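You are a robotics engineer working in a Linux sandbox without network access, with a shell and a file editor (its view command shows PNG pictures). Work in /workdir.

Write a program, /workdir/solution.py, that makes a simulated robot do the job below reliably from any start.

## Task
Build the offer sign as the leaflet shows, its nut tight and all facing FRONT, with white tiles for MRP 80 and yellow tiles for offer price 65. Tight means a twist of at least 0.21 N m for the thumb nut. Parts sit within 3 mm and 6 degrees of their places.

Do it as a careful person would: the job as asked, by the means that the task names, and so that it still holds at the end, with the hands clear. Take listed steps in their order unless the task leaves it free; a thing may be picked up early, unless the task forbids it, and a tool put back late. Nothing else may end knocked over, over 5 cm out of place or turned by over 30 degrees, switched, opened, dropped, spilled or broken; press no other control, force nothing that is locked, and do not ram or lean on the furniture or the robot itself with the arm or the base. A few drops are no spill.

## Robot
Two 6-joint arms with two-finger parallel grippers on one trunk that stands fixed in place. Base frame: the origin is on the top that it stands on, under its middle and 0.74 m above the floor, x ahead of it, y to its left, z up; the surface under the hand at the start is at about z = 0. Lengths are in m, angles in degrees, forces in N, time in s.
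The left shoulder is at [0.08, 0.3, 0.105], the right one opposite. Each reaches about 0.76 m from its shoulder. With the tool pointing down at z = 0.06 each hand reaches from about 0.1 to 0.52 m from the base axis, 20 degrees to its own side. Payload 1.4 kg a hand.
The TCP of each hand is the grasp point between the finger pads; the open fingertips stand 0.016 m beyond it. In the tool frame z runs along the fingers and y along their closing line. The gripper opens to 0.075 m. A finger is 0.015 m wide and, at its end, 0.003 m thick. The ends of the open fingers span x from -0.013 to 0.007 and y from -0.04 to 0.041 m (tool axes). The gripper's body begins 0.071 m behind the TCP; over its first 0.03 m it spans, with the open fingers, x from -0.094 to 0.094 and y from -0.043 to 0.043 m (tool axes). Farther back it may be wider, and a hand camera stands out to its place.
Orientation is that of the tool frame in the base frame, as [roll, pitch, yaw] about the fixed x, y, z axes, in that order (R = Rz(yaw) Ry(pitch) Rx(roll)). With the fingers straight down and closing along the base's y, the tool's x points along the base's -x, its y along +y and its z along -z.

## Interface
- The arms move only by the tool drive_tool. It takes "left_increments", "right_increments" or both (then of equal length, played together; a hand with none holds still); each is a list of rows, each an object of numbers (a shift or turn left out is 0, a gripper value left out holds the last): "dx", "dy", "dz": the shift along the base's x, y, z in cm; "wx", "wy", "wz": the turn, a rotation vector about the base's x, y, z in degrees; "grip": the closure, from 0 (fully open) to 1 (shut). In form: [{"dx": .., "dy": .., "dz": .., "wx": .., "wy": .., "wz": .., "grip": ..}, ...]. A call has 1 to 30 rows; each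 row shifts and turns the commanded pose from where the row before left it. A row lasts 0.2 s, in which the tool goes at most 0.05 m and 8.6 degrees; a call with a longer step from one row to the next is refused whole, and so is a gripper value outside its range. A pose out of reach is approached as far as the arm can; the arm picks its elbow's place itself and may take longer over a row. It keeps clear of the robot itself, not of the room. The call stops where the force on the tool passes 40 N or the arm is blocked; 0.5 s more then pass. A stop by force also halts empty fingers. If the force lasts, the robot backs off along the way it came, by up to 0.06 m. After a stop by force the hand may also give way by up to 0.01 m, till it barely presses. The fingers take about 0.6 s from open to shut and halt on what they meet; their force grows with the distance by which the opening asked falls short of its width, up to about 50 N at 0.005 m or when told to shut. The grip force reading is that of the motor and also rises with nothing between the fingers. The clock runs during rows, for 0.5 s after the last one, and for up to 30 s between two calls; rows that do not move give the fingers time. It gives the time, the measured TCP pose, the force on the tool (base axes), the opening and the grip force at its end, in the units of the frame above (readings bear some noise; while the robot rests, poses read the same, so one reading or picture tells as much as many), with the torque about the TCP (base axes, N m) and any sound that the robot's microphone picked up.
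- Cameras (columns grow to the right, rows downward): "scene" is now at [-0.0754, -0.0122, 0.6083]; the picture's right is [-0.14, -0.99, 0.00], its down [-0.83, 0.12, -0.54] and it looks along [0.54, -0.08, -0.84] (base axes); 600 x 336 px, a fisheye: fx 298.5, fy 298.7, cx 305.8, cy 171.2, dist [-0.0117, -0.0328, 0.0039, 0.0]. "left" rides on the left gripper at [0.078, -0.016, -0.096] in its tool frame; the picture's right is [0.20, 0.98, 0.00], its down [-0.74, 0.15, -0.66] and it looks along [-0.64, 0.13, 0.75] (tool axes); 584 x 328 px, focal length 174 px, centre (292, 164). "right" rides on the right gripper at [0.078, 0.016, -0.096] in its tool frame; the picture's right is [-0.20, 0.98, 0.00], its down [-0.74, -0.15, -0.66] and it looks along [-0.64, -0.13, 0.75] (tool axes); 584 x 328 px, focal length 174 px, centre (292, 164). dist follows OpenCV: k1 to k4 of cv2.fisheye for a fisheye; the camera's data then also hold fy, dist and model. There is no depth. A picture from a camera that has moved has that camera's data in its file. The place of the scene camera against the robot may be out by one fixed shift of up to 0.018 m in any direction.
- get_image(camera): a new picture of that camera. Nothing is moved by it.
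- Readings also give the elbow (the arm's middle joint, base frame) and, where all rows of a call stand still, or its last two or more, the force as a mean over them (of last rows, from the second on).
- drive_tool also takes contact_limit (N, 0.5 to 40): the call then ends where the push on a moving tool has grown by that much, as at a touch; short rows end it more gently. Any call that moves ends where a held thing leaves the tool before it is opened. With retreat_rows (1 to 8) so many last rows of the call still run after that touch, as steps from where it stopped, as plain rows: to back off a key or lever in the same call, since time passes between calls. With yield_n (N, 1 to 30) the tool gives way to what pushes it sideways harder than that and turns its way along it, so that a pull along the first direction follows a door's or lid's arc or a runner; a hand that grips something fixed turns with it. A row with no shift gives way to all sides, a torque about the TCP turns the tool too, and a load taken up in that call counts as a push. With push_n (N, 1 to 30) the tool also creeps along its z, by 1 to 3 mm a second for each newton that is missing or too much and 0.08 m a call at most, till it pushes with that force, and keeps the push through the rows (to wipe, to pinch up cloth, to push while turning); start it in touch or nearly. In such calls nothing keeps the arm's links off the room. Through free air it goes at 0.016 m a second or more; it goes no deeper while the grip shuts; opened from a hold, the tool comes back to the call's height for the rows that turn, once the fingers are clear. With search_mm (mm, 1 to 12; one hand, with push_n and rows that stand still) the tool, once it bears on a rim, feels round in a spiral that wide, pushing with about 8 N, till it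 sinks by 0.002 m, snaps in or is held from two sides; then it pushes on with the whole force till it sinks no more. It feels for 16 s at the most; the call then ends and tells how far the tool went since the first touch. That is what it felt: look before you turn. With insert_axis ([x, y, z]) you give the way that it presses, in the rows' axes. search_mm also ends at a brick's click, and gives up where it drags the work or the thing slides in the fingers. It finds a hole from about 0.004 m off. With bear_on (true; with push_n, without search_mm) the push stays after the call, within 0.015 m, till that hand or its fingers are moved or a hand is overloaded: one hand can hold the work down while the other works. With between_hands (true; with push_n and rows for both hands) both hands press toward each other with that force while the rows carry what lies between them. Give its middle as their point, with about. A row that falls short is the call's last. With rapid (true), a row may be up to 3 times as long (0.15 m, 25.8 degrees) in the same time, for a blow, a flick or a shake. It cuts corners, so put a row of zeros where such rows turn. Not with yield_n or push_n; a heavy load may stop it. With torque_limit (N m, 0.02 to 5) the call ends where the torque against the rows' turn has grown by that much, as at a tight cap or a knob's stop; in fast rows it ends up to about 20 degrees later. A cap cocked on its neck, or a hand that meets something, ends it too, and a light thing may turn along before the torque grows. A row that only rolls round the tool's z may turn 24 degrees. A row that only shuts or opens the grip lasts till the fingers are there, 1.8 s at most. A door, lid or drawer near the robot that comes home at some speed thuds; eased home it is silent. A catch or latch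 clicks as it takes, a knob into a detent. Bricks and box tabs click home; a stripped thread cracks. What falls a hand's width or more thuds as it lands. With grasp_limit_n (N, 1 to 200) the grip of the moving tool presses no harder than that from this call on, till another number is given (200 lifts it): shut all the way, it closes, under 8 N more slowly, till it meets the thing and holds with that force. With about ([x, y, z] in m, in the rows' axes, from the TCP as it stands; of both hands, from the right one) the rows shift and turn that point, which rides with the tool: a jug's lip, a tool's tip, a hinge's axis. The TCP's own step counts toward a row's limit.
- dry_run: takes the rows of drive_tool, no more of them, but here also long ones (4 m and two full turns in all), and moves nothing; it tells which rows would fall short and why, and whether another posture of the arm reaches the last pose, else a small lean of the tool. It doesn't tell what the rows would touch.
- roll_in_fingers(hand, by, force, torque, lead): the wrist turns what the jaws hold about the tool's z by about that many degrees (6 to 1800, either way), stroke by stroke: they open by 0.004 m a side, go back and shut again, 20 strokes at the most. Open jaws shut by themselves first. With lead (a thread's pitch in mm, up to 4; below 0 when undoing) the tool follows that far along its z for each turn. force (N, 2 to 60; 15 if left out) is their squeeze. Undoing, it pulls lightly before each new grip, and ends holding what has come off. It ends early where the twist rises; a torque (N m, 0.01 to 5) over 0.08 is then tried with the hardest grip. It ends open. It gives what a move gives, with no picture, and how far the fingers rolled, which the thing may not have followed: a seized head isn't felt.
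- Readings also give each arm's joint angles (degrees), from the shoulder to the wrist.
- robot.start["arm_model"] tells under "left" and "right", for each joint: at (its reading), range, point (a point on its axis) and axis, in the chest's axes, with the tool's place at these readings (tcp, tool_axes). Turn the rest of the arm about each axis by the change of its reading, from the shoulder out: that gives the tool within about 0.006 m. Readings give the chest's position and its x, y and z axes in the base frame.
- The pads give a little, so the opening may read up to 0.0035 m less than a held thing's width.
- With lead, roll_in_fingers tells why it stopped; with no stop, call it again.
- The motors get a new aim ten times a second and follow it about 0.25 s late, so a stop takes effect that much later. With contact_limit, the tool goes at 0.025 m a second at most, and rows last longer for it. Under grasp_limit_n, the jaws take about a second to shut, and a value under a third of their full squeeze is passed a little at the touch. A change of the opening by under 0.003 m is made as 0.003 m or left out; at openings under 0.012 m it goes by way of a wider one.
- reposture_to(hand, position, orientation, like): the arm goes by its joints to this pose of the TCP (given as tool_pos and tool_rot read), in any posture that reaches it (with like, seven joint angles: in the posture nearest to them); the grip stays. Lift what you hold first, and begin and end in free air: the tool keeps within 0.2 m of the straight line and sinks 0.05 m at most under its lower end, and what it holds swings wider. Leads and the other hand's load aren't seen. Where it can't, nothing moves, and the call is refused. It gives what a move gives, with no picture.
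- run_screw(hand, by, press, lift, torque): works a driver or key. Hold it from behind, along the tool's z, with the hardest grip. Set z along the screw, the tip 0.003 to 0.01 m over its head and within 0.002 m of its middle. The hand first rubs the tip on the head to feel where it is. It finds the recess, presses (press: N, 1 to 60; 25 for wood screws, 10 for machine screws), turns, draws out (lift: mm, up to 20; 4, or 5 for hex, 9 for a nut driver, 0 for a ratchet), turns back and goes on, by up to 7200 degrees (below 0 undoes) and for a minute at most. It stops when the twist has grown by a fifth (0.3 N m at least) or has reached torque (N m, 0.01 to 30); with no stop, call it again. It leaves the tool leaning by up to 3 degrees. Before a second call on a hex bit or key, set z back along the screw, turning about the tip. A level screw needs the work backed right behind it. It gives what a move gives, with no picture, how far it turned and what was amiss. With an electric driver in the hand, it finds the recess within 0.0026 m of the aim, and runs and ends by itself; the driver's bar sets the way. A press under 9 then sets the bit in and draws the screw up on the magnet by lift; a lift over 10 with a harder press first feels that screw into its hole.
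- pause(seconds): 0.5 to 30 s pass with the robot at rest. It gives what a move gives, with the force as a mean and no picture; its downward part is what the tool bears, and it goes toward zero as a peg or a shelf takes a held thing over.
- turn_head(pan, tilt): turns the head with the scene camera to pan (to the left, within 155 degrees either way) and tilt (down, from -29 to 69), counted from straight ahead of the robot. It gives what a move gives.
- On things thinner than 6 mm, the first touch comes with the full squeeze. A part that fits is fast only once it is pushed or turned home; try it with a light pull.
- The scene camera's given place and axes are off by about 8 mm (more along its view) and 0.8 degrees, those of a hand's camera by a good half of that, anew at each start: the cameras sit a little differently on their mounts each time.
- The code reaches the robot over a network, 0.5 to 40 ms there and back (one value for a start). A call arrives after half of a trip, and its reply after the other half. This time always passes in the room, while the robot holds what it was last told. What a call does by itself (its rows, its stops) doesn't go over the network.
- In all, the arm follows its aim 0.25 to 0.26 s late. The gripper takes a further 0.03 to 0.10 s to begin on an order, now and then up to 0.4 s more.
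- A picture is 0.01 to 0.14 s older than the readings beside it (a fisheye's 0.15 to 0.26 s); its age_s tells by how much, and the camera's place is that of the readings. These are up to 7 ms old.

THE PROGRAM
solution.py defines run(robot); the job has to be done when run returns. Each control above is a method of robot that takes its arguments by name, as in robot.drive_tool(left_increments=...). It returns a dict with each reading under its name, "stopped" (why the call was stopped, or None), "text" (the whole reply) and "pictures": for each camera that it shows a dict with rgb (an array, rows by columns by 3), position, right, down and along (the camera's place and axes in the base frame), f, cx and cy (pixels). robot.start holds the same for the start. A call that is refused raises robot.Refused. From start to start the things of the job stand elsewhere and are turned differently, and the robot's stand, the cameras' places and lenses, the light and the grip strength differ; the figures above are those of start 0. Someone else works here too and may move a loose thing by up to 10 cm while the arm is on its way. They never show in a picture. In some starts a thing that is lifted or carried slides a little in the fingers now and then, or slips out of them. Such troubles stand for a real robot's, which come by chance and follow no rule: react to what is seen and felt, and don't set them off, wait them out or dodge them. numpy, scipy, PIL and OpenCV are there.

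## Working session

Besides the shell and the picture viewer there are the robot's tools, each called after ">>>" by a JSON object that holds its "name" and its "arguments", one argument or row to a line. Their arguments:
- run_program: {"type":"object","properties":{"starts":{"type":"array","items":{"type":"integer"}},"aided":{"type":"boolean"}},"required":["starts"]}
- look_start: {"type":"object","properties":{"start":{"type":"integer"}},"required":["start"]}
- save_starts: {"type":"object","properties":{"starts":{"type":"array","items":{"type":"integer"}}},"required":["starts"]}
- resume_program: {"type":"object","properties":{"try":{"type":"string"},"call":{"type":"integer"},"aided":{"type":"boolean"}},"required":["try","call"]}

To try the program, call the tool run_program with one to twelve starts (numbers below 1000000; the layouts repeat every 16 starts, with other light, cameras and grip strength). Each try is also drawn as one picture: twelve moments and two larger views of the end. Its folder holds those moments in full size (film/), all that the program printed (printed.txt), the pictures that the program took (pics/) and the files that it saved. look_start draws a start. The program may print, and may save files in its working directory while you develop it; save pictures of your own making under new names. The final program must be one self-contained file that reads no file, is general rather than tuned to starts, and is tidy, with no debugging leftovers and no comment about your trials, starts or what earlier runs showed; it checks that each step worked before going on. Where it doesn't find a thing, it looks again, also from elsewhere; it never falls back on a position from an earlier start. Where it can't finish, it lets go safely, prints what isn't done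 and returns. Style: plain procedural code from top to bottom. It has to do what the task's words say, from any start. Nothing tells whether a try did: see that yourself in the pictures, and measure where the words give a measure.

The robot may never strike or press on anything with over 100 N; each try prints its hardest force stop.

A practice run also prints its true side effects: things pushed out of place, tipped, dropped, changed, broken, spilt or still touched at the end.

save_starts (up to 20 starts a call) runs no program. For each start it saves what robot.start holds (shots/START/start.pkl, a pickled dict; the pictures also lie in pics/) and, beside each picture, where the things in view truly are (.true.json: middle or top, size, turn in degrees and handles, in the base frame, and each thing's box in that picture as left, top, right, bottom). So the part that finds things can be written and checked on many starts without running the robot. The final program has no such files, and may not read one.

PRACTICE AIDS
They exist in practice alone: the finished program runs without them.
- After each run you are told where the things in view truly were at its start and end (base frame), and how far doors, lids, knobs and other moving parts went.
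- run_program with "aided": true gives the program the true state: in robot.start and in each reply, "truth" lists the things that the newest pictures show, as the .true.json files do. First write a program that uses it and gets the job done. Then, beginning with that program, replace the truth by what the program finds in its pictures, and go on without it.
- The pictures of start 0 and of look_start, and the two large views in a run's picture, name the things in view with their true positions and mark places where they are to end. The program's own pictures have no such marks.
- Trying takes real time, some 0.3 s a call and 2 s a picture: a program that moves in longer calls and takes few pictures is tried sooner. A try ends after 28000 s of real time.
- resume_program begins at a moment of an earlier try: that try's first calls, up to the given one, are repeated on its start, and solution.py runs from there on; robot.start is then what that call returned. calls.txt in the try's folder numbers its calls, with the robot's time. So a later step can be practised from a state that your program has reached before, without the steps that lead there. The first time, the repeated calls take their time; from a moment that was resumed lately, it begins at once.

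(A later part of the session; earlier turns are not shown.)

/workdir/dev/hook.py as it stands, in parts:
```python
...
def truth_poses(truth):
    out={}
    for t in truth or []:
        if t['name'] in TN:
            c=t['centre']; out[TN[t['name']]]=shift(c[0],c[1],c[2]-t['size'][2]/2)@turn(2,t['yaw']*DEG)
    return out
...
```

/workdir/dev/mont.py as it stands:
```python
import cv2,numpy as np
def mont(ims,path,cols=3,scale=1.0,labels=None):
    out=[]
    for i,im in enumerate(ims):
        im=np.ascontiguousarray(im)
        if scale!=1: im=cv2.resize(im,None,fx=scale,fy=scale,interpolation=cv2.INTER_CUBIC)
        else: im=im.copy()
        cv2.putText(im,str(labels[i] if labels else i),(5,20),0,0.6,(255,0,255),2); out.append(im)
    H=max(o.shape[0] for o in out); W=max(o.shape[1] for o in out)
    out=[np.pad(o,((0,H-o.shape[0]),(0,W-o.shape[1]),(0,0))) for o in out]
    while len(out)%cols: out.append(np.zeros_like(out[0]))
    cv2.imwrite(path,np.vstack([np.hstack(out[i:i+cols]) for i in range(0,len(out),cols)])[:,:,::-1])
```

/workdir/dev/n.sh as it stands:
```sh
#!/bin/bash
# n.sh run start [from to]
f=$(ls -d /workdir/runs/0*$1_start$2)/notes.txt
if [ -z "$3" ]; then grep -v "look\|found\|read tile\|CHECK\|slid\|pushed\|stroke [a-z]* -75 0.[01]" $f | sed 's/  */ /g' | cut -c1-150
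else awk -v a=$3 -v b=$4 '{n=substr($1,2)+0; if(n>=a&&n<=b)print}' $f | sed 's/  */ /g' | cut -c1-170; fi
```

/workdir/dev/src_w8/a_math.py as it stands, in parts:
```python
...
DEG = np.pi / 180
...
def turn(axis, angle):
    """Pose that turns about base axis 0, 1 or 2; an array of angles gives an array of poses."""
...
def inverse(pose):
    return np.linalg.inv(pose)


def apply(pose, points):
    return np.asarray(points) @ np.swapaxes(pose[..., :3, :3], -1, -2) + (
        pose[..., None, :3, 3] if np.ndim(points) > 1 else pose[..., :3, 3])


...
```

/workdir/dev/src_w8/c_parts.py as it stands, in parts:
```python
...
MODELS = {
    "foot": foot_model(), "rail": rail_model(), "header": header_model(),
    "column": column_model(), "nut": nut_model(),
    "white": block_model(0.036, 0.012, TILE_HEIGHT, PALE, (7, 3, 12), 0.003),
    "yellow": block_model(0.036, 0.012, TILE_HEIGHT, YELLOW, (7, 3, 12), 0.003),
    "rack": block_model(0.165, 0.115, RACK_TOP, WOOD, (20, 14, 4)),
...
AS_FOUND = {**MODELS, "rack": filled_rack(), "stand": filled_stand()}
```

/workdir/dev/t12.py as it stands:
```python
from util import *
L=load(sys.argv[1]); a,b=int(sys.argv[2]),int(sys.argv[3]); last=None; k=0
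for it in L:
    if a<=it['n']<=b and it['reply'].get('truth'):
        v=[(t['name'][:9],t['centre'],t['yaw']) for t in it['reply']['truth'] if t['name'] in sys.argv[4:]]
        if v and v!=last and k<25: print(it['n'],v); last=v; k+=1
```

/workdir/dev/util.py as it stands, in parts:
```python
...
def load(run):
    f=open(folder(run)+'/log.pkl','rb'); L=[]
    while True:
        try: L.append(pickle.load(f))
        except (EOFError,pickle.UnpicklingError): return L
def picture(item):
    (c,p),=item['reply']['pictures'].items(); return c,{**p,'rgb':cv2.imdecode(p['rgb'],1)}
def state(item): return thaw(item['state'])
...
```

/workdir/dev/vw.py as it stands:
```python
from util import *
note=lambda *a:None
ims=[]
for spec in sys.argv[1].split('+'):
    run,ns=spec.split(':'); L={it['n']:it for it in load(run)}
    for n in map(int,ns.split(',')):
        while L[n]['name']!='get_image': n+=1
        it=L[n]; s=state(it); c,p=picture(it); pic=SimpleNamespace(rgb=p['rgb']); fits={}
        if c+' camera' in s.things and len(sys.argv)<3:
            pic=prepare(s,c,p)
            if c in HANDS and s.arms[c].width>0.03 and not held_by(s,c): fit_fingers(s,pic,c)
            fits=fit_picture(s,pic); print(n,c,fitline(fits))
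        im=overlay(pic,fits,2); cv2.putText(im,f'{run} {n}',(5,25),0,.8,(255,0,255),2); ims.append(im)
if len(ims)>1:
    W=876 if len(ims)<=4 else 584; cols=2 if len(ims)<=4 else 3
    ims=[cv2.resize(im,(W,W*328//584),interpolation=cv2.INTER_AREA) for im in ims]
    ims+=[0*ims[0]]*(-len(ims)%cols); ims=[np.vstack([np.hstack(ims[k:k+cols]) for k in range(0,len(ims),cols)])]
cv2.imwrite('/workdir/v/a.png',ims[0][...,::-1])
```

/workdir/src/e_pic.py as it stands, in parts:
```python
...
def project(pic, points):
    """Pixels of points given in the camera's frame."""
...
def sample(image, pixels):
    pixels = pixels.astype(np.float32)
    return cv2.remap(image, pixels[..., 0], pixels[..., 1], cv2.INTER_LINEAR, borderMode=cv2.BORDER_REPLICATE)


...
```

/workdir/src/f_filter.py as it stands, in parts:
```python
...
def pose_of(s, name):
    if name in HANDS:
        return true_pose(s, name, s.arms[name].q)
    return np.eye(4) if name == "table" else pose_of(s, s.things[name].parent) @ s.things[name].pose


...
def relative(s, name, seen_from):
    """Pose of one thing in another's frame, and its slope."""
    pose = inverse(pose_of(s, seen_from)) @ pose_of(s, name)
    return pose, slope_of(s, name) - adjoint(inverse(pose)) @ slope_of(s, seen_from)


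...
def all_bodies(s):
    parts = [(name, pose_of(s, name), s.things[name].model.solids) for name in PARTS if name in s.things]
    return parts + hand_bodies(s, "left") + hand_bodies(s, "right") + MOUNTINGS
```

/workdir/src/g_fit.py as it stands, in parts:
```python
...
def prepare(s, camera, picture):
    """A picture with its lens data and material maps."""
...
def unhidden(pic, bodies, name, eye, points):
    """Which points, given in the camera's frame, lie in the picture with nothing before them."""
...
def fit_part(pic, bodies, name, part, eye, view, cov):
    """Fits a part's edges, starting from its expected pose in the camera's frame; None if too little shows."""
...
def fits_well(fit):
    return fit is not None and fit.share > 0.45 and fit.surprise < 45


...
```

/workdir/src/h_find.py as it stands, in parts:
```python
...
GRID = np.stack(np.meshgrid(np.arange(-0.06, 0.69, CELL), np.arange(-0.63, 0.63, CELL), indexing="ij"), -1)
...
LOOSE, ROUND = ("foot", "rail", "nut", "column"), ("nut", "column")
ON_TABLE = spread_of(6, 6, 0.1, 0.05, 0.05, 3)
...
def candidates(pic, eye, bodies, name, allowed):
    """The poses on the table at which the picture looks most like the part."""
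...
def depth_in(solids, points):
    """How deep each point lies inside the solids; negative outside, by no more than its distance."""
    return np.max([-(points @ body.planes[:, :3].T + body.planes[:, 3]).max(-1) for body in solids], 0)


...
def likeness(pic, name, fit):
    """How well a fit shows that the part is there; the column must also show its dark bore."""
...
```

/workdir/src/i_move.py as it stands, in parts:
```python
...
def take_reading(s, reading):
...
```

```bash
cd /workdir/dev && ./n.sh 29 6 0 30 | cut -c1-170 | head -40; python t12.py 29/6 0 200 "sign column"; grep -n "column" ../runs/029_start6/notes.txt | grep -v look | head
```

```text
#4 5s found rack 0.95 err None
#4 6s found stand 1 err None
#4 7s found foot 0.76 err [-14.8 9. -0. 1.2]
#4 9s found rail 0.97 err [ -15. 9.7 0. -179.1]
#4 10s found nut 1 err [-15.6 9.9 -0. 0. ]
#4 12s found column 0.81 err [-147.3 -772.9 -0. -0. ]
#6 21s look left foot:0.99 rail:0.96 rack:0.80 stan:0.97 head:0.85 nut:1.00 colu:0.21! t0:0.79 t1:0.79 t2:1.00
#7 23s look scene foot:0.77 rail:0.98 rack:0.92 stan:0.92 nut:1.00 colu:0.84
#9 27s look left foot:0.99 rail:0.96 rack:0.59 stan:0.45 head:0.85 nut:1.00 colu:0.40! t0:0.90 t1:0.81 t2:1.00 t3:0.87 t4:0.84 t5:0.87
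#10 29s look scene foot:0.80 rail:0.99 rack:0.94 stan:0.86 nut:1.00 colu:0.95
#13 37s look right foot:0.88 rail:1.00 rack:0.80 stan:0.94 head:0.92 nut:1.00 t0:1.00 t1:1.00 t3:0.85 t4:0.96 t5:0.91
#14 39s look scene foot:0.80 rail:0.92 rack:0.88 stan:0.90 nut:1.00 colu:0.95
#16 44s look right foot:0.67 rail:0.94 rack:0.61 stan:0.95 head:0.90 nut:1.00 t0:0.94 t1:0.32! t3:0.96 t4:0.81 t5:0.90
#17 46s look scene foot:0.79 rail:0.98 rack:0.85 stan:0.89 nut:1.00 colu:0.75
#19 51s look scene foot:0.80 rail:0.98 rack:0.94 stan:0.87 nut:1.00 colu:0.76
#21 60s look right foot:0.80 rail:0.98 rack:0.91 stan:0.97 head:0.97 nut:1.00 t0:0.97 t1:0.92 t2:0.75 t3:0.96 t4:0.92 t5:0.96
#21 60s read tile 0 0 0.963
#21 60s read tile 1 3 0.928
#21 60s read tile 2 8 0.924
#21 60s read tile 3 5 0.918
#21 60s read tile 4 6 0.922
#21 60s read tile 5 7 0.945
#21 60s CHECKPOINT step0
#23 63s look scene foot:0.81 rail:0.97 rack:0.94 stan:0.89 nut:1.00 colu:0.84
#24 68s look scene foot:0.80 rail:0.97 rack:0.94 stan:0.90 nut:1.00 colu:0.82
#26 77s look right foot:0.86 rail:0.95 stan:0.87 head:0.91 nut:1.00 t3:1.00
#26 77s rail front -1 0 0
#27 92s site 726 [185.6 69. 0. -0. -0. -94.3] 2.36 6.54 ['rail']
#27 97s site 968 [152.1 52.8 0. 0. 0. -47.1] 3.27 6.11 ['rail']
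#27 107s PUSH left [ -47.5 69.2 20. -0. -0. -165. ] [ 16.4 -45. 0. -0. -0. 40. ]
#30 113s look left foot:0.87 rail:1.00 stan:0.88 head:0.97 nut:0.92
1 [('sign colu', [0.382, 0.36, 0.035], 127.0)]
6:#4 12s found column 0.81 err [-147.3 -772.9   -0.    -0. ]
130:#184 435s SETBACK there is no spot to set the column aside
132:#185 516s SETBACK there is no spot to set the column aside
134:#186 581s SETBACK there is no spot to set the column aside
136:#187 644s SETBACK there is no spot to set the column aside
138:#188 717s SETBACK there is no spot to set the column aside
140:#189 807s SETBACK there is no spot to set the column aside
142:#190 936s SETBACK there is no spot to set the column aside
144:#191 1016s SETBACK there is no spot to set the column aside
```

```bash
cd /workdir && cat src/h_find.py src/k_seek.py
```

```text
from g_fit import *
# ---------------------------------------------------------------- finding things on the table

CELL = 0.003
GRID = np.stack(np.meshgrid(np.arange(-0.06, 0.69, CELL), np.arange(-0.63, 0.63, CELL), indexing="ij"), -1)
TOPS = {"foot": FOOT_TOP, "rail": 0.026, "rack": RACK_TOP, "stand": STAND_TOP, "nut": 0.012, "column": COLUMN_HEIGHT}
LOOSE, ROUND = ("foot", "rail", "nut", "column"), ("nut", "column")
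ON_TABLE = spread_of(6, 6, 0.1, 0.05, 0.05, 3)
IN_HOLDER = {"rack": spread_of(0.4, 0.4, 0.2, 1, 0.3, 0.7), "stand": spread_of(0.7, 0.7, 0.2, 2.5, 0.1, 0.3)}
LEAST_LIKENESS = {"nut": 0.72}


def pattern(name, x, y):
    """Where each material speaks for the part, or against it, in a view from above."""
    def within(width, depth, at_x=0.0, at_y=0.0):
        return 1.0 * ((np.abs(x - at_x) < width / 2) & (np.abs(y - at_y) < depth / 2))

    def between(inner, outer):
        return 1.0 * ((np.hypot(x, y) >= inner) & (np.hypot(x, y) < outer))

    if name == "foot":
        label = within(0.09, 0.02, 0, -0.038)
        return {DARK: 2 * within(0.158, 0.108) - within(0.19, 0.14) - label, YELLOW: 3 * label}
    if name == "rail":
        return {RED: 1.5 * within(0.276, 0.03) - 0.5 * within(0.31, 0.05)}
    if name == "rack":
        return {WOOD: 1.6 * within(0.165, 0.115) - 0.6 * within(0.19, 0.14)}
    if name == "stand":
        return {WOOD: 1.5 * within(0.3, 0.04) - 0.5 * within(0.33, 0.06)}
    if name == "nut":
        return {DARK: between(0, 0.015) - 0.5 * between(0.02, 0.028)}
    return {PALE: between(0.006, 0.012) - 0.3 * between(0.016, 0.023), DARK: 6 * between(0, 0.0035) - between(0.007, 0.012)}


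def top_view(pic, eye, bodies, height):
    """The material maps on a level plane, and where that plane shows."""
    points = apply(inverse(eye), np.concatenate([GRID, np.full(GRID.shape[:2] + (1,), height)], -1))
    pixels = project(pic, points)
    coarse = points[::2, ::2]
    shows = unhidden(pic, bodies, None, eye, coarse.reshape(-1, 3)).reshape(coarse.shape[:2])
    maps = np.concatenate([sample(pic.maps[..., :4], pixels), sample(pic.maps[..., 4:], pixels)], -1)
    return maps, np.kron(shows, np.ones((2, 2), bool))[:GRID.shape[0], :GRID.shape[1]]


def candidates(pic, eye, bodies, name, allowed):
    """The poses on the table at which the picture looks most like the part."""
    maps, shows = top_view(pic, eye, bodies, TOPS[name])
    half = 10 if name in ROUND else 56
    spots = np.stack(np.meshgrid(*[np.arange(-half, half + 1) * CELL] * 2, [0], indexing="ij"), -1)[:, :, 0]
    yaws = [0] if name in ROUND else np.arange(0, 360 if name == "foot" else 180, 5) * DEG
    scores = np.zeros((len(yaws),) + GRID.shape[:2], np.float32)
    for score, yaw in zip(scores, yaws):
        local = apply(turn(2, -yaw), spots)
        for material, weights in pattern(name, local[..., 0], local[..., 1]).items():
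            score += cv2.filter2D(maps[..., material] * shows, -1, weights, borderType=cv2.BORDER_CONSTANT)
    best, poses = scores.max(0) * allowed, []
    while len(poses) < (8 if name in ROUND else 3) and best.max() > 3:
        at = np.unravel_index(best.argmax(), best.shape)
        poses.append(shift(*GRID[at], 0) @ turn(2, yaws[scores[:, at[0], at[1]].argmax()]))
        best[np.linalg.norm(GRID - GRID[at], axis=-1) < 0.025] = 0
    return poses


def depth_in(solids, points):
    """How deep each point lies inside the solids; negative outside, by no more than its distance."""
    return np.max([-(points @ body.planes[:, :3].T + body.planes[:, 3]).max(-1) for body in solids], 0)


def find(s, pic, name, near=None):
    """The best fit of a part that stands on the table, anywhere or near a pose; None if the picture shows none."""
    eye, part = pose_of(s, pic.camera), AS_FOUND[name]
    bodies = [body for body in all_bodies(s) if body[0] not in riders_of(s, name) + [name]]
    allowed = (np.abs(GRID - [0.33, 0]) < [0.29, 0.5]).all(-1)
    if near is not None:
        allowed &= np.linalg.norm(GRID - near[:2, 3], axis=-1) < 0.16
    spread, best, best_score = ON_TABLE * np.r_[np.ones(5), name not in ROUND], None, LEAST_LIKENESS.get(name, 0.5)
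    rise = eye[2, :3] @ slope_of(s, pic.camera)[:3]
    height_spread = np.sqrt(rise @ s.cov @ rise)
    for pose in candidates(pic, eye, bodies, name, allowed):
        middle = pose[:3, 3] + 0.008 * Z
        if any(depth_in(solids, apply(inverse(place), middle)) > -0.008 for _, place, solids in bodies):
            continue
        for flip in (0, np.pi) if name == "rack" else (0,):
            view = inverse(eye) @ pose @ turn(2, flip)
            along_sight = np.r_[inverse(view)[:3, 3] / eye[2, 3] * height_spread, 0, 0, 0]
            fit = fit_part(pic, bodies, name, part, eye, view, np.diag(spread ** 2) + np.outer(along_sight, along_sight))
            if fits_well(fit) and likeness(pic, name, fit) > best_score:
                best, best_score = fit, likeness(pic, name, fit)
    return best


def enter_found(s, pic, name, fit):
    pose = on_table(pose_of(s, pic.camera) @ fit.view)
    enter(s, name, "table", pose, spread_of(60, 60, 0.1, 0.05, 0.05, 20 * (name not in ROUND)))
    rough = np.linalg.inv(np.eye(6) + np.diag(spread_of(2, 2, 4, 2, 2, 1) ** 2) @ fit.weight)
    observe(s, name, pic.camera, fit.measured, fit.weight @ rough)
    if name == "rail":
        s.rail_checked = False
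    if name == "stand" and pose[1, 1] < 0:
        turn_round(s, name)
    for rider, kind, place in RIDERS.get(name, ()):
        enter(s, rider, name, shift(*place), IN_HOLDER[name], kind)


def likeness(pic, name, fit):
    """How well a fit shows that the part is there; the column must also show its dark bore."""
    if name != "column":
        return fit.share * min(1, fit.found.sum() / 25)
    spokes = apply(turn(2, np.arange(12) * np.pi / 6), 0.009 * X)
    pixels = project(pic, apply(fit.view, np.vstack([np.zeros(3), spokes]) + COLUMN_HEIGHT * Z))
    light = sample(pic.rgb, pixels[None])[0].sum(1) / pic.table.sum()
    return fit.share * ramp(np.sort(light[1:])[1] - light[0], 0.1, 0.3)


def map_clutter(s, pic):
    """Distance field of all that stands about and is no part of the job: pale cards lean back, the rest is cartons."""
    eye = pose_of(s, pic.camera)
    colours = cv2.GaussianBlur(pic.rgb, (0, 0), 1) / pic.table
    light = colours.mean(-1) + 1e-3
    blue, green = (colours[..., 2] - colours[..., 0]) / light, np.abs(colours[..., 1] / light - 1)
    tinted = (np.abs(blue) > 0.16) | (green > 0.07) | (light < 0.4)
    cards = (blue > 0.06) & (blue < 0.3) & (green < 0.04) & (light > 0.65)
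    cards = ndimage.grey_closing(ndimage.binary_opening(cards, np.ones((4, 4))).astype(np.float32), 25)
    points = apply(inverse(eye), np.concatenate([GRID[::2, ::2], 0 * GRID[::2, ::2, :1]], -1))
    pixels = project(pic, points)
    tall = [body for body in all_bodies(s) if body[0] not in LOOSE or parent_of(s, body[0]) != "table"]
    shows, renewed = (ndimage.grey_erosion(unhidden(pic, bodies, None, eye, points.reshape(-1, 3)).reshape(points.shape[:2]), 5)
                      for bodies in (all_bodies(s), tall))
    taken = sample(np.maximum(ndimage.grey_closing(tinted.astype(np.float32), 3), cards), pixels) > 0.5
    taken = ndimage.grey_opening(taken & shows, 3)
    leaning = np.minimum(2.8 * 2 * CELL * (ndimage.distance_transform_edt(taken) + 0.5), 0.28)
    heights = taken * np.where(ndimage.binary_dilation(sample(cards, pixels) > 0.5, iterations=2), leaning, 0.09)
    s.heights, s.seen = np.where(renewed, heights, s.heights), s.seen | renewed
    s.clutter = 2 * CELL * (ndimage.distance_transform_edt(s.heights[..., None] <= np.arange(60) * 2 * CELL) - 0.5)
from j_plan import *
# ---------------------------------------------------------------- keeping track of the table

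OVERVIEWS = np.array([[-50, -10, 97, 83, 0, 0], [-20, -8, 93, 82, 15, 35]]) * DEG  # postures of the left arm


def differs(a, b, distance, angle):
    return np.linalg.norm((a - b)[:3, 3]) > distance or abs(wrap(yaw_of(a) - yaw_of(b))) > angle


def catch_up(s, pic, name):
    """Seeks a loose part near its last place, and enters it anew if it has been moved; tells whether it has."""
    fit = find(s, pic, name, pose_of(s, name))
    if fit is None or likeness(pic, name, fit) < 0.6:
        return False
    move = inverse(pose_of(s, name)) @ pose_of(s, pic.camera) @ fit.view
    turned = {"foot": np.abs(yaw_of(move)), "rail": np.abs(wrap(2 * yaw_of(move))) / 2}.get(name, 0)
    if np.linalg.norm(move[:2, 3]) < 0.007 and turned < 3 * DEG:
        return False
    enter_found(s, pic, name, fit)
    note("moved", name, move)
    return True


def in_doubt(name, fit):
    return fit is not None and (fit.share < (0.5 if name in ROUND else 0.7) or name == "rail" and fit.lengthwise < 0.4)


def look(s, camera):
    """Takes a picture into the estimate; gives it, with the fits of the parts and the names of those that have moved."""
    pic = prepare(s, camera, s.robot.get_image(camera=camera)["pictures"][camera])
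    if camera in HANDS and s.arms[camera].width > 0.03 and not held_by(s, camera):
        fit_fingers(s, pic, camera)
    pic.fits = fit_picture(s, pic, [name for name in PARTS if camera in HANDS or name not in TILES + ["header"]])
    pic.doubtful = [name for name in LOOSE if parent_of(s, name) == "table" and in_doubt(name, pic.fits[name])]
    pic.moved = [name for name in pic.doubtful if camera == "scene" and catch_up(s, pic, name)]
    pic.fits.update(fit_picture(s, pic, pic.moved))
    note(s, pic)
    return pic


def find_missing(s, pic):
    for name in ("rack", "stand") + LOOSE:
        fit = None if name in s.things else find(s, pic, name, s.last_seen.get(name))
        if fit is not None:
            enter_found(s, pic, name, fit)
            note("found", name, round(likeness(pic, name, fit), 2), s)


def check_table(s):
    """Looks over the whole table with both arms out of the way."""
    park(s, *HANDS)
    pic = look(s, "scene")
    find_missing(s, pic)
    map_clutter(s, pic)


def inspect(s, spots, weigh, keep_clear=()):
    """Looks at the spots with the hand that sees them best; gives the picture."""
    park(s, *HANDS)
    hand = go_to_view(s, HANDS, spots, weigh, keep_clear)
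    if hand is None:
        raise Setback("no hand gets a view")
    return look(s, hand)


def locate(s, *names):
    """Makes sure that the parts' places are known; what the head doesn't see, the hands search for."""
    check_table(s)
    patches = [np.array([x, y, 0]) for x in (0.13, 0.3, 0.45) for y in (0, -0.18, 0.18, -0.38, 0.38)]
    unknown = [("unknown", np.eye(4), [box(0.3, 1, 1.4, 0, 0.11)])]
    for name in names:
        near = s.last_seen.get(name, shift(0.2, 0, 0))[:3, 3]
        for patch in sorted(patches, key=lambda patch: np.linalg.norm(patch - near)):
            if name not in s.things:
                find_missing(s, inspect(s, patch + np.c_[rectangle(0, 0, 0.14, 0.14), np.zeros(4)], from_above, unknown))
        if name not in s.things:
            raise Setback(f"the {name} is nowhere to be seen")


def from_above(sight):
    return -sight[:, 2]


def from_aside(sight):
    return np.hypot(sight[:, 0], sight[:, 1])


def rouse(s):
    """Lifts the arms out of the head's view and finds the parts from there."""
    for hand in HANDS:
        follow_freely(s, hand, [np.array([0, 5, 70, 65, 0, 0]) * DEG, PARKED[hand]])
    s.robot.turn_head(pan=0, tilt=60)
    picture = s.robot.get_image(camera="scene")["pictures"]["scene"]
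    enter(s, "scene camera", "table", given_eye(picture), spread_of(10, 10, 14, 0.8, 0.8, 0.8))
    pic = prepare(s, "scene", picture)
    find_missing(s, pic)
    fit_picture(s, pic, ("rack", "stand") + LOOSE)
    map_clutter(s, pic)


def survey(s):
    """Gets to know each arm's errors from a few looks of its own, and makes sure of all parts."""
    for hand in HANDS:
        park(s, OTHER[hand])
        for posture in OVERVIEWS:
            path = route(s, hand, posture * np.array([SIDE[hand], 1, 1, 1, SIDE[hand], SIDE[hand]]))
            if path is not None:
                follow_freely(s, hand, path)
                find_missing(s, look(s, hand))
                map_clutter(s, look(s, "scene"))
    locate(s, "rack", "stand", *LOOSE)


# ---------------------------------------------------------------- reading the print

# The tiles' digits as 12 rows of 8 dots, a byte a row.
GLYPHS = {digit: np.unpackbits(np.frombuffer(bytes.fromhex(dots), np.uint8)) for digit, dots in (
    ("0", "3c7e666666666666667e7e3c"), ("3", "3c7e66660e1c0e06667e7e3c"), ("5", "7e7e60607e7e0606667e7e3c"),
    ("6", "3c7e6660607e7e66667e7e3c"), ("7", "7e7e0e0e0c1c183838383870"), ("8", "3c7e66667e3c7e66667e7e3c"))}


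def face_points(x, y, z):
    return np.stack(np.meshgrid(x, y, z), -1).transpose(2, 0, 1, 3).reshape(-1, 3)


def colours_at(s, pic, name, points):
    """Colours of points on a part, and which of them show."""
    points = apply(relative(s, name, pic.camera)[0], points)
    return sample(pic.rgb, project(pic, points[None]))[0], unhidden(pic, all_bodies(s), name, pose_of(s, pic.camera), points)


def read_tiles(s, wanted):
    """Reads the digits in the rack; gives the names of the tiles with the wanted colours and digits."""
    dots, tiles = face_points((np.arange(8) - 3.5) * 0.00275, -0.006, 0.0565 - np.arange(12) * 0.003), {}
    for _ in range(3):
        unread, inward = [name for name in TILES if name not in tiles.values()], pose_of(s, "rack")[:3, 1]
        spots = np.vstack([apply(pose_of(s, name), dots[[0, 7, -8, -1]]) for name in unread or TILES])
        pic = inspect(s, spots, lambda sight: np.maximum(sight @ inward, 0))
        for name in unread:
            colours, shows = colours_at(s, pic, name, dots)
            if shows.mean() > 0.75:
                match, digit = max((-np.corrcoef(colours[shows, 1], glyph[shows])[0, 1], digit) for digit, glyph in GLYPHS.items())
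                note("read", name, digit, match)
                if match > 0.7:
                    tiles[s.things[name].kind, digit] = name
        if all(tile in tiles for tile in wanted):
            return [tiles[tile] for tile in wanted]
    raise Setback("the digits can't be read")


def check_rail_front(s):
    """Looks at a long side of the rail: only its front bears white lettering."""
    across = pose_of(s, "rail")[:3, 1]
    spots = apply(pose_of(s, "rail"), face_points(np.linspace(-0.11, 0.11, 6), (-0.014, 0.014), 0.017))
    pic = inspect(s, spots, lambda sight: np.abs(sight @ across))
    side, pale = np.sign(inverse(relative(s, "rail", pic.camera)[0])[1, 3]), []
    for x in (np.r_[-0.086:-0.06:0.002, 0.036:0.11:0.002], np.r_[-0.125:-0.095:0.004, -0.05:0.025:0.004]):
        colours, shows = colours_at(s, pic, "rail", face_points(-side * x, side * 0.014, np.r_[0.011:0.024:0.002]))
        pale.append((colours[shows, 1] > 0.55 * colours[shows, 0]).mean() if shows.mean() > 0.3 else np.nan)
    lettering, plain = pale
    note("rail front", side, lettering, plain)
    if not (fits_well(pic.fits["rail"]) and plain < 0.08 and (lettering < 0.05 or lettering > 0.2)):
        raise Setback("the rail's lettering can't be made out")
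    if (lettering > 0.2) != (side < 0):
        turn_round(s, "rail")
    s.rail_checked = True
```

```bash
cd /workdir/dev && cat > t14.py <<'E'
from util import *
L=load('29/6'); out=[]
for n in (4,7,10):
    it=[i for i in L if i['n']==n][0]; c,p=picture(it); out.append(cv2.resize(p['rgb'][...,::-1],None,fx=1.5,fy=1.5,interpolation=cv2.INTER_CUBIC))
it=[i for i in L if i['n']==7][0]; s=state(it); c,p=picture(it); pic=prepare(s,'scene',p)
px=project(pic,apply(relative(s,'column',pic.camera)[0],np.array([[0,0,0.035]])))[0]; print(px)
cv2.circle(out[1],(int(px[0]*1.5),int(px[1]*1.5)),25,(0,0,255),1)
cv2.imwrite('v/a.png',np.vstack(out[:2]))
E
python t14.py
```

```text
[472.39 177.38]
```

View /workdir/dev/v/a.png

```text
The path /workdir/dev/v/a.png does not exist. Please provide a valid path.
```

```bash
cd /workdir/dev && cat vw.py | tail -5; ls -d ../v v 2>&1; sed -i "s#'v/a.png'#'/workdir/v/a.png'#" t14.py && python t14.py
```

```text
if len(ims)>1:
    W=876 if len(ims)<=4 else 584; cols=2 if len(ims)<=4 else 3
    ims=[cv2.resize(im,(W,W*328//584),interpolation=cv2.INTER_AREA) for im in ims]
    ims+=[0*ims[0]]*(-len(ims)%cols); ims=[np.vstack([np.hstack(ims[k:k+cols]) for k in range(0,len(ims),cols)])]
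cv2.imwrite('/workdir/v/a.png',ims[0][...,::-1])
ls: cannot access 'v': No such file or directory
../v
[472.39 177.38]
```

View /workdir/v/a.png

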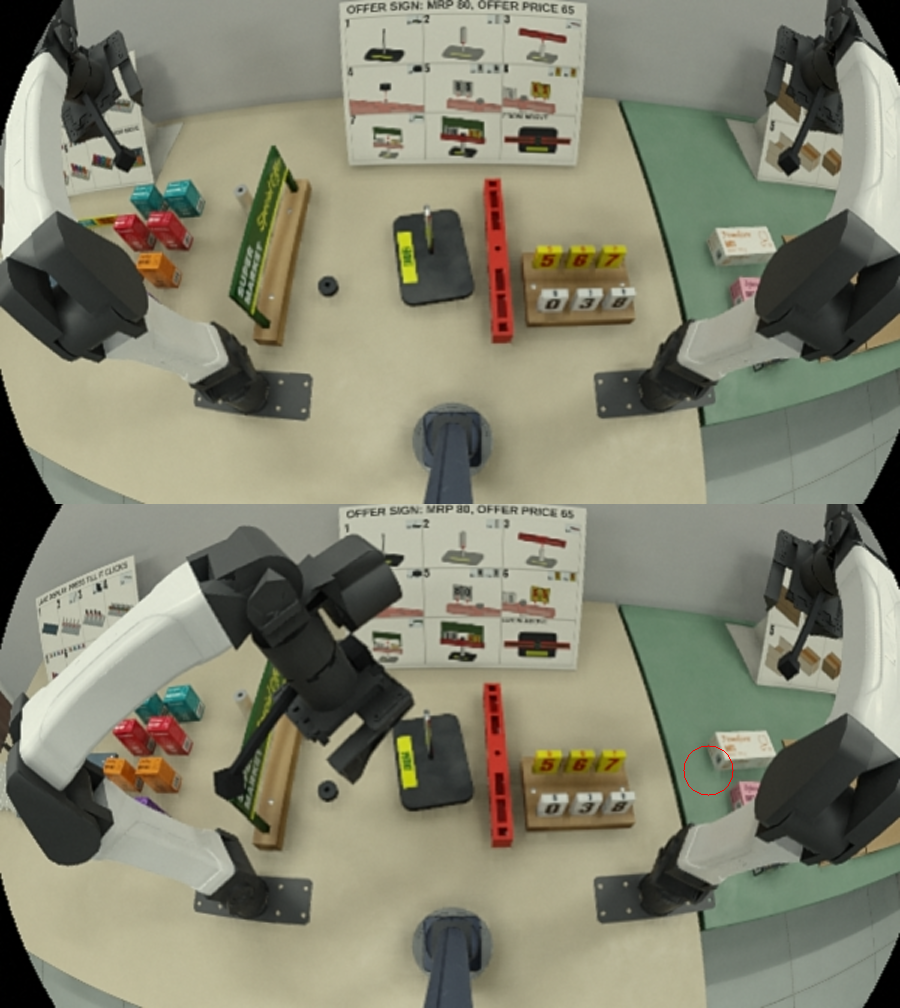

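```bash
cd /workdir && cat src/e_pic.py | sed -n 1,129p
```

```text
from d_hand import *
# ---------------------------------------------------------------- pictures

EDGE_BIAS = 0.2  # pixels by which blur moves an edge toward its darker side


def project(pic, points):
    """Pixels of points given in the camera's frame."""
    x, y, z = np.moveaxis(points, -1, 0)
    if pic.dist is None:
        scale = 1 / np.maximum(z, MM)
    else:
        radius = np.hypot(x, y) + 1e-12
        angle = np.arctan2(radius, z)
        scale = angle * np.polyval(pic.dist, angle ** 2) / radius
    return np.stack([x * scale, y * scale], -1) * pic.focal + pic.centre


def sight_lines(pic, pixels):
    """Directions, in the camera's frame, in which the pixels look."""
    flat = (pixels - pic.centre) / pic.focal
    if pic.dist is None:
        return np.concatenate([flat, np.ones_like(flat[..., :1])], -1)
    angle = radius = np.linalg.norm(flat, axis=-1, keepdims=True) + 1e-12
    for _ in range(8):
        angle = radius / np.polyval(pic.dist, angle ** 2)
    return np.concatenate([flat * np.sin(angle) / radius, np.cos(angle)], -1)


def sample(image, pixels):
    pixels = pixels.astype(np.float32)
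    return cv2.remap(image, pixels[..., 0], pixels[..., 1], cv2.INTER_LINEAR, borderMode=cv2.BORDER_REPLICATE)


def in_frame(pic, points, margin=3):
    pixels = project(pic, points)
    return (points[..., 2] > 0.02) & (pixels > margin).all(-1) & (pixels < pic.size - 1 - margin).all(-1)


def table_colour(pic, eye):
    """Colour of the bare table top, or None where too little of it shows."""
    rows, columns = np.mgrid[2:pic.size[1]:5, 2:pic.size[0]:5]
    lines = sight_lines(pic, np.stack([columns, rows], -1)) @ eye[:3, :3].T
    spots = eye[:3, 3] - lines * eye[2, 3] / np.minimum(lines[..., 2:], -0.001)
    colours = pic.rgb[rows, columns]
    bright = colours.max(-1)
    bare = (np.abs(spots[..., :2] - [0.26, 0]) < [0.26, 0.42]).all(-1) & (bright > 80) & (colours.min(-1) > 0.68 * bright)
    return np.median(colours[bare], 0) if bare.sum() > 150 else None


def material_maps(colours):
    """Likeness to each material of colours that are given relative to the table top's."""
    r, g, b = np.moveaxis(colours, -1, 0)
    top = colours.max(-1)
    r_g, g_b, r_b = (r - g) / (top + 0.06), (g - b) / (top + 0.06), (r - b) / (top + 0.06)
    maps = np.ones(top.shape + (8,), np.float32)
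    maps[..., RED] = ramp(r_g, 0.22, 0.42) * ramp(g_b, 0.17, 0.08)
    maps[..., YELLOW] = ramp(np.minimum(r_b, g_b), 0.35, 0.55) * ramp(r_g, 0.2, 0.1) * ramp(top, 0.25, 0.4)
    maps[..., GREEN] = ramp(-r_g, 0.03, 0.11) * ramp(g_b, 0.05, 0.15) * ramp(top, 0.85, 0.65)
    maps[..., WOOD] = ramp(r_b, 0.12, 0.25) * ramp(r_g, 0.05, 0.12) * ramp(r_g, 0.45, 0.35) * ramp(g_b, 0.03, 0.08)
    maps[..., DARK] = ramp(top, 0.72, 0.48) * ramp(np.maximum(r_b, g_b), 0.2, 0.08)
    maps[..., GREY] = ramp(np.maximum(r_b - 0.2, g_b), 0.02, -0.08) * ramp(top, 0.12, 0.25)
    maps[..., PALE] = maps[..., GREY] * ramp(top, 0.45, 0.7)
    return maps


def facing_edges(part, eye):
    """The part's edges that face an eye in its frame: point, tangent, material on the left and on the right, facing.

    The right material is -1 on the part's outline, where something else lies behind the edge.
    The facing tells how squarely the eye sees the face beside the edge.
    """
    edges = part.edges
    view = eye - edges[:, :3]
    view /= np.linalg.norm(view, axis=1, keepdims=True)
    left, right = (edges[:, 6:9] * view).sum(1), (edges[:, 9:12] * view).sum(1)
    left_seen, right_seen, rim = left > 0.02, right > 0.02, edges[:, 13] == HOLE
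    crease = (np.minimum(left, right) > 0.1) & (part.creases | (edges[:, 12] != edges[:, 13]))
    keep = np.where(rim, left > 0.15, (left_seen != right_seen) | crease)
    rows = [np.c_[edges[:, :3], edges[:, 3:6] * np.where(left_seen, 1, -1)[:, None],
                  np.where(left_seen, edges[:, 12], edges[:, 13]), np.where(crease | rim, edges[:, 13], -1),
                  np.maximum(left, right)][keep]]
    distance = np.hypot(eye[0], eye[1])
    for radius, low, high, material, count in part.rods:
        for side in (-1, 1) if distance > 1.2 * radius else ():
            angle = np.arctan2(eye[1], eye[0]) + side * np.arccos(radius / distance)
            rows += [[radius * np.cos(angle), radius * np.sin(angle), z, 0, 0, side, material, -1, 1]
                     for z in np.linspace(low, high, count + 2)[1:-1]]
    return np.vstack(rows)


def hides(solids, eye, points, grow):
    """Which of the points the solids hide from the eye, all in one frame; eyes and points broadcast."""
    hidden = False
    for planes in (body.planes for body in solids):
        rate = (points - eye) @ planes[:, :3].T + 1e-12
        crossing = (grow - planes[:, 3] - eye @ planes[:, :3].T) / rate
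        enter, leave = np.where(rate < 0, crossing, 0).max(-1), np.where(rate > 0, crossing, 1).min(-1)
        hidden = hidden | (np.maximum(enter, 0) < np.minimum(leave, 1))
    return hidden


def find_edges(pic, edges, spread):
    """Looks along each edge sample's normal for the step that suits its materials: offset and trust."""
    reach = int(5 * max(0.8, spread.max())) + 5
    steps = np.arange(-reach, reach + 1) * 0.5
    at = edges.pixel[:, None] + steps[:, None] * edges.normal[:, None]
    along = edges.normal[:, None, ::-1] * [1, -1]
    colours = sum(sample(pic.rgb, at + k * along) for k in (-1, 0, 1)) / 3
    maps = np.concatenate([sample(pic.maps[..., :4], at), sample(pic.maps[..., 4:], at)], -1)
    each = np.arange(len(at))
    left, right = maps[each, :, edges.left], maps[each, :, np.minimum(edges.right, METAL)]
    change = colours[:, 6:-4] - colours[:, 4:-6]
    strength = np.linalg.norm(change, axis=2)
    beyond = np.select(
        [edges.right[:, None] == HOLE, edges.right[:, None] >= 0, edges.left[:, None] >= GREY],
        [change[..., 0] < 0, np.maximum(right[:, 9:-1], right[:, 8:-2]), 1.0],
        1 - 0.85 * np.minimum(left[:, 9:-1], left[:, 8:-2]))
    trust = np.maximum(left[:, 1:-9], left[:, 2:-8]) * beyond * strength / (strength + 14)
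    trust[:, 1:-1] *= (strength[:, 1:-1] >= strength[:, :-2]) & (strength[:, 1:-1] > strength[:, 2:])
    trust[:, [0, -1]] = 0
    strongest = cv2.dilate(strength, np.ones((1, 9), np.uint8)) + 1e-6
    rank = trust * (strength / strongest) ** 2 * np.exp(-0.5 * (steps[5:-5] / spread[:, None]) ** 2)
    best = np.clip(rank.argmax(1), 1, rank.shape[1] - 2)
    a, b, c = (strength[each, best + k] for k in (-1, 0, 1))
    offset = steps[5:-5][best] + 0.25 * np.clip((a - c) / np.minimum(a - 2 * b + c, -1e-6), -1, 1)
    offset += EDGE_BIAS * np.sign(change[each, best].sum(1))
    return offset, trust[each, best] * (rank[each, best] > 0.01)
```

```bash
cd /workdir/dev && cp -r ../src src_w9 && grep -n "def unhidden" -A14 ../src/g_fit.py && cat > t15.py <<'E'
from util import *
def bare_share(s,pic,name,fit,bodies):
    ring=apply(turn(2,np.arange(24)*15*DEG)[:,None],np.outer((0.024,0.032,0.04),X)).reshape(-1,3)
    eye=pose_of(s,pic.camera); pts=apply(fit.view,ring)
    shows=unhidden(pic,bodies+[(name,eye@fit.view,MODELS[name].solids)],None,eye,pts)
    c=sample(cv2.GaussianBlur(pic.rgb,(0,0),1)/pic.table,project(pic,pts)[None])[0]
    light=c.mean(-1)+1e-3; blue,green=(c[...,2]-c[...,0])/light,np.abs(c[...,1]/light-1)
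    t=(np.abs(blue)>0.16)|(green>0.07)|(light<0.4)
    return 1-t[shows].mean() if shows.sum()>5 else np.nan, shows.sum()
seen=set()
for d in sorted(glob.glob('/workdir/runs/02[0-9]_start*'))[::-1]:
    st=d.split('start')[1]
    if st in seen or not os.path.exists(d+'/log.pkl'): continue
    f=open(d+'/log.pkl','rb'); L=[]
    try:
        for _ in range(12): L.append(pickle.load(f))
    except Exception: pass
    pics=[i for i in L if i['name']=='get_image' and i['args']['camera']=='scene']
    if len(pics)<2 or L[0]['n']!=1: continue
    seen.add(st); s=state(pics[1]); T={}
    for i in L: T.update(truth_poses(i['reply'].get('truth')))
    take_reading(s,pics[0]['reply']); c,p=picture(pics[0]); pic=prepare(s,'scene',p); off=(pose_of(s,'foot')-T['foot'])[:2,3] if 'foot' in s.things else 0
    line=st
    for name in ROUND:
        eye=pose_of(s,pic.camera); part=AS_FOUND[name]; bodies=[b for b in all_bodies(s) if b[0]!=name]
        allowed=(np.abs(GRID-[0.33,0])<[0.29,0.5]).all(-1); spread=ON_TABLE*np.r_[np.ones(5),0]; line+=' | '+name[:3]
        for pose in candidates(pic,eye,bodies,name,allowed):
            middle=pose[:3,3]+0.008*Z
            if any(depth_in(solids,apply(inverse(place),middle))>-0.008 for _,place,solids in bodies): continue
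            view=inverse(eye)@pose; al=np.r_[inverse(view)[:3,3]/eye[2,3]*0.012,0,0,0]
            fit=fit_part(pic,bodies,name,part,eye,view,np.diag(spread**2)+np.outer(al,al))
            if fits_well(fit) and likeness(pic,name,fit)>0.4:
                true=name in T and np.linalg.norm((pose-T[name])[:2,3]-off)<0.025
                b,n=bare_share(s,pic,name,fit,bodies)
                line+=f" {'T' if true else 'f'}{likeness(pic,name,fit):.2f}/{b:.2f}"+('' if n>40 else f'({n})')
    print(line)
E
python t15.py
```

```text
23:def unhidden(pic, bodies, name, eye, points):
24-    """Which points, given in the camera's frame, lie in the picture with nothing before them."""
25-    keep = in_frame(pic, points)
26-    for other, pose, solids in bodies:
27-        if other != pic.camera and keep.any():
28-            local = inverse(pose) @ eye
29-            grow = -0.4 * MM if other == name else 0.8 * MM
30-            keep[keep] = ~hides(solids, local[:3, 3], apply(local, points[keep]), grow)
31-    return keep
32-
33-
34-def visible_rows(pic, bodies, name, part, eye, view):
35-    """The edges of a part that show when it has the pose `view` in the camera's frame."""
36-    rows = facing_edges(part, inverse(view)[:3, 3])
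37-    bodies = [body for body in bodies if body[0] != name] + [(name, eye @ view, part.solids)]Traceback (most recent call last):
  File "/workdir/dev/t15.py", line 22, in <module>
    take_reading(s,pics[0]['reply']); c,p=picture(pics[0]); pic=prepare(s,'scene',p); off=(pose_of(s,'foot')-T['foot'])[:2,3] if 'foot' in s.things else 0
    ~~~~~~~~~~~~^^^^^^^^^^^^^^^^^^^^
  File "/workdir/src/i_move.py", line 11, in take_reading
    q = backward(hand, read_pose(reading, hand))
                       ~~~~~~~~~^^^^^^^^^^^^^^^
  File "/workdir/src/f_filter.py", line 16, in read_pose
    pose = shift(*reading[hand + "_tool_pos"])
                  ~~~~~~~^^^^^^^^^^^^^^^^^^^^
KeyError: 'left_tool_pos'
```

```bash
cd /workdir/dev && sed -i "s/take_reading(s,pics\[0\]\['reply'\])/take_reading(s,L[1]['reply'])/" t15.py && python t15.py
```

```text
6 | nut T1.00/1.00 | col T0.74/1.00(16) f0.77/0.00
41 | nut T1.00/1.00 f0.50/0.46 f0.43/0.73 f0.50/0.11 f0.57/0.08 | col T1.00/1.00
40 | nut T1.00/1.00 | col T1.00/1.00 f0.65/0.00
39 | nut T1.00/1.00 f0.60/0.76(29) | col T1.00/1.00
38 | nut T1.00/1.00 | col T1.00/1.00(18) f0.77/0.00
37 | nut T1.00/1.00 f0.50/0.44 | col T1.00/1.00
36 | nut T1.00/1.00 f0.45/0.51 f0.47/0.11 | col T0.99/1.00
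30 | nut T1.00/1.00 f0.42/0.10 f0.57/0.08 | col T1.00/0.98
28 | nut T1.00/1.00 | col T0.97/1.00
26 | nut T1.00/1.00 f0.61/0.12 f0.44/0.10 f0.41/0.21 f0.44/0.15 | col
25 | nut T1.00/1.00 f0.59/0.03 | col T1.00/1.00
21 | nut T1.00/1.00 f0.51/0.47 f0.52/0.61 | col T1.00/1.00
```

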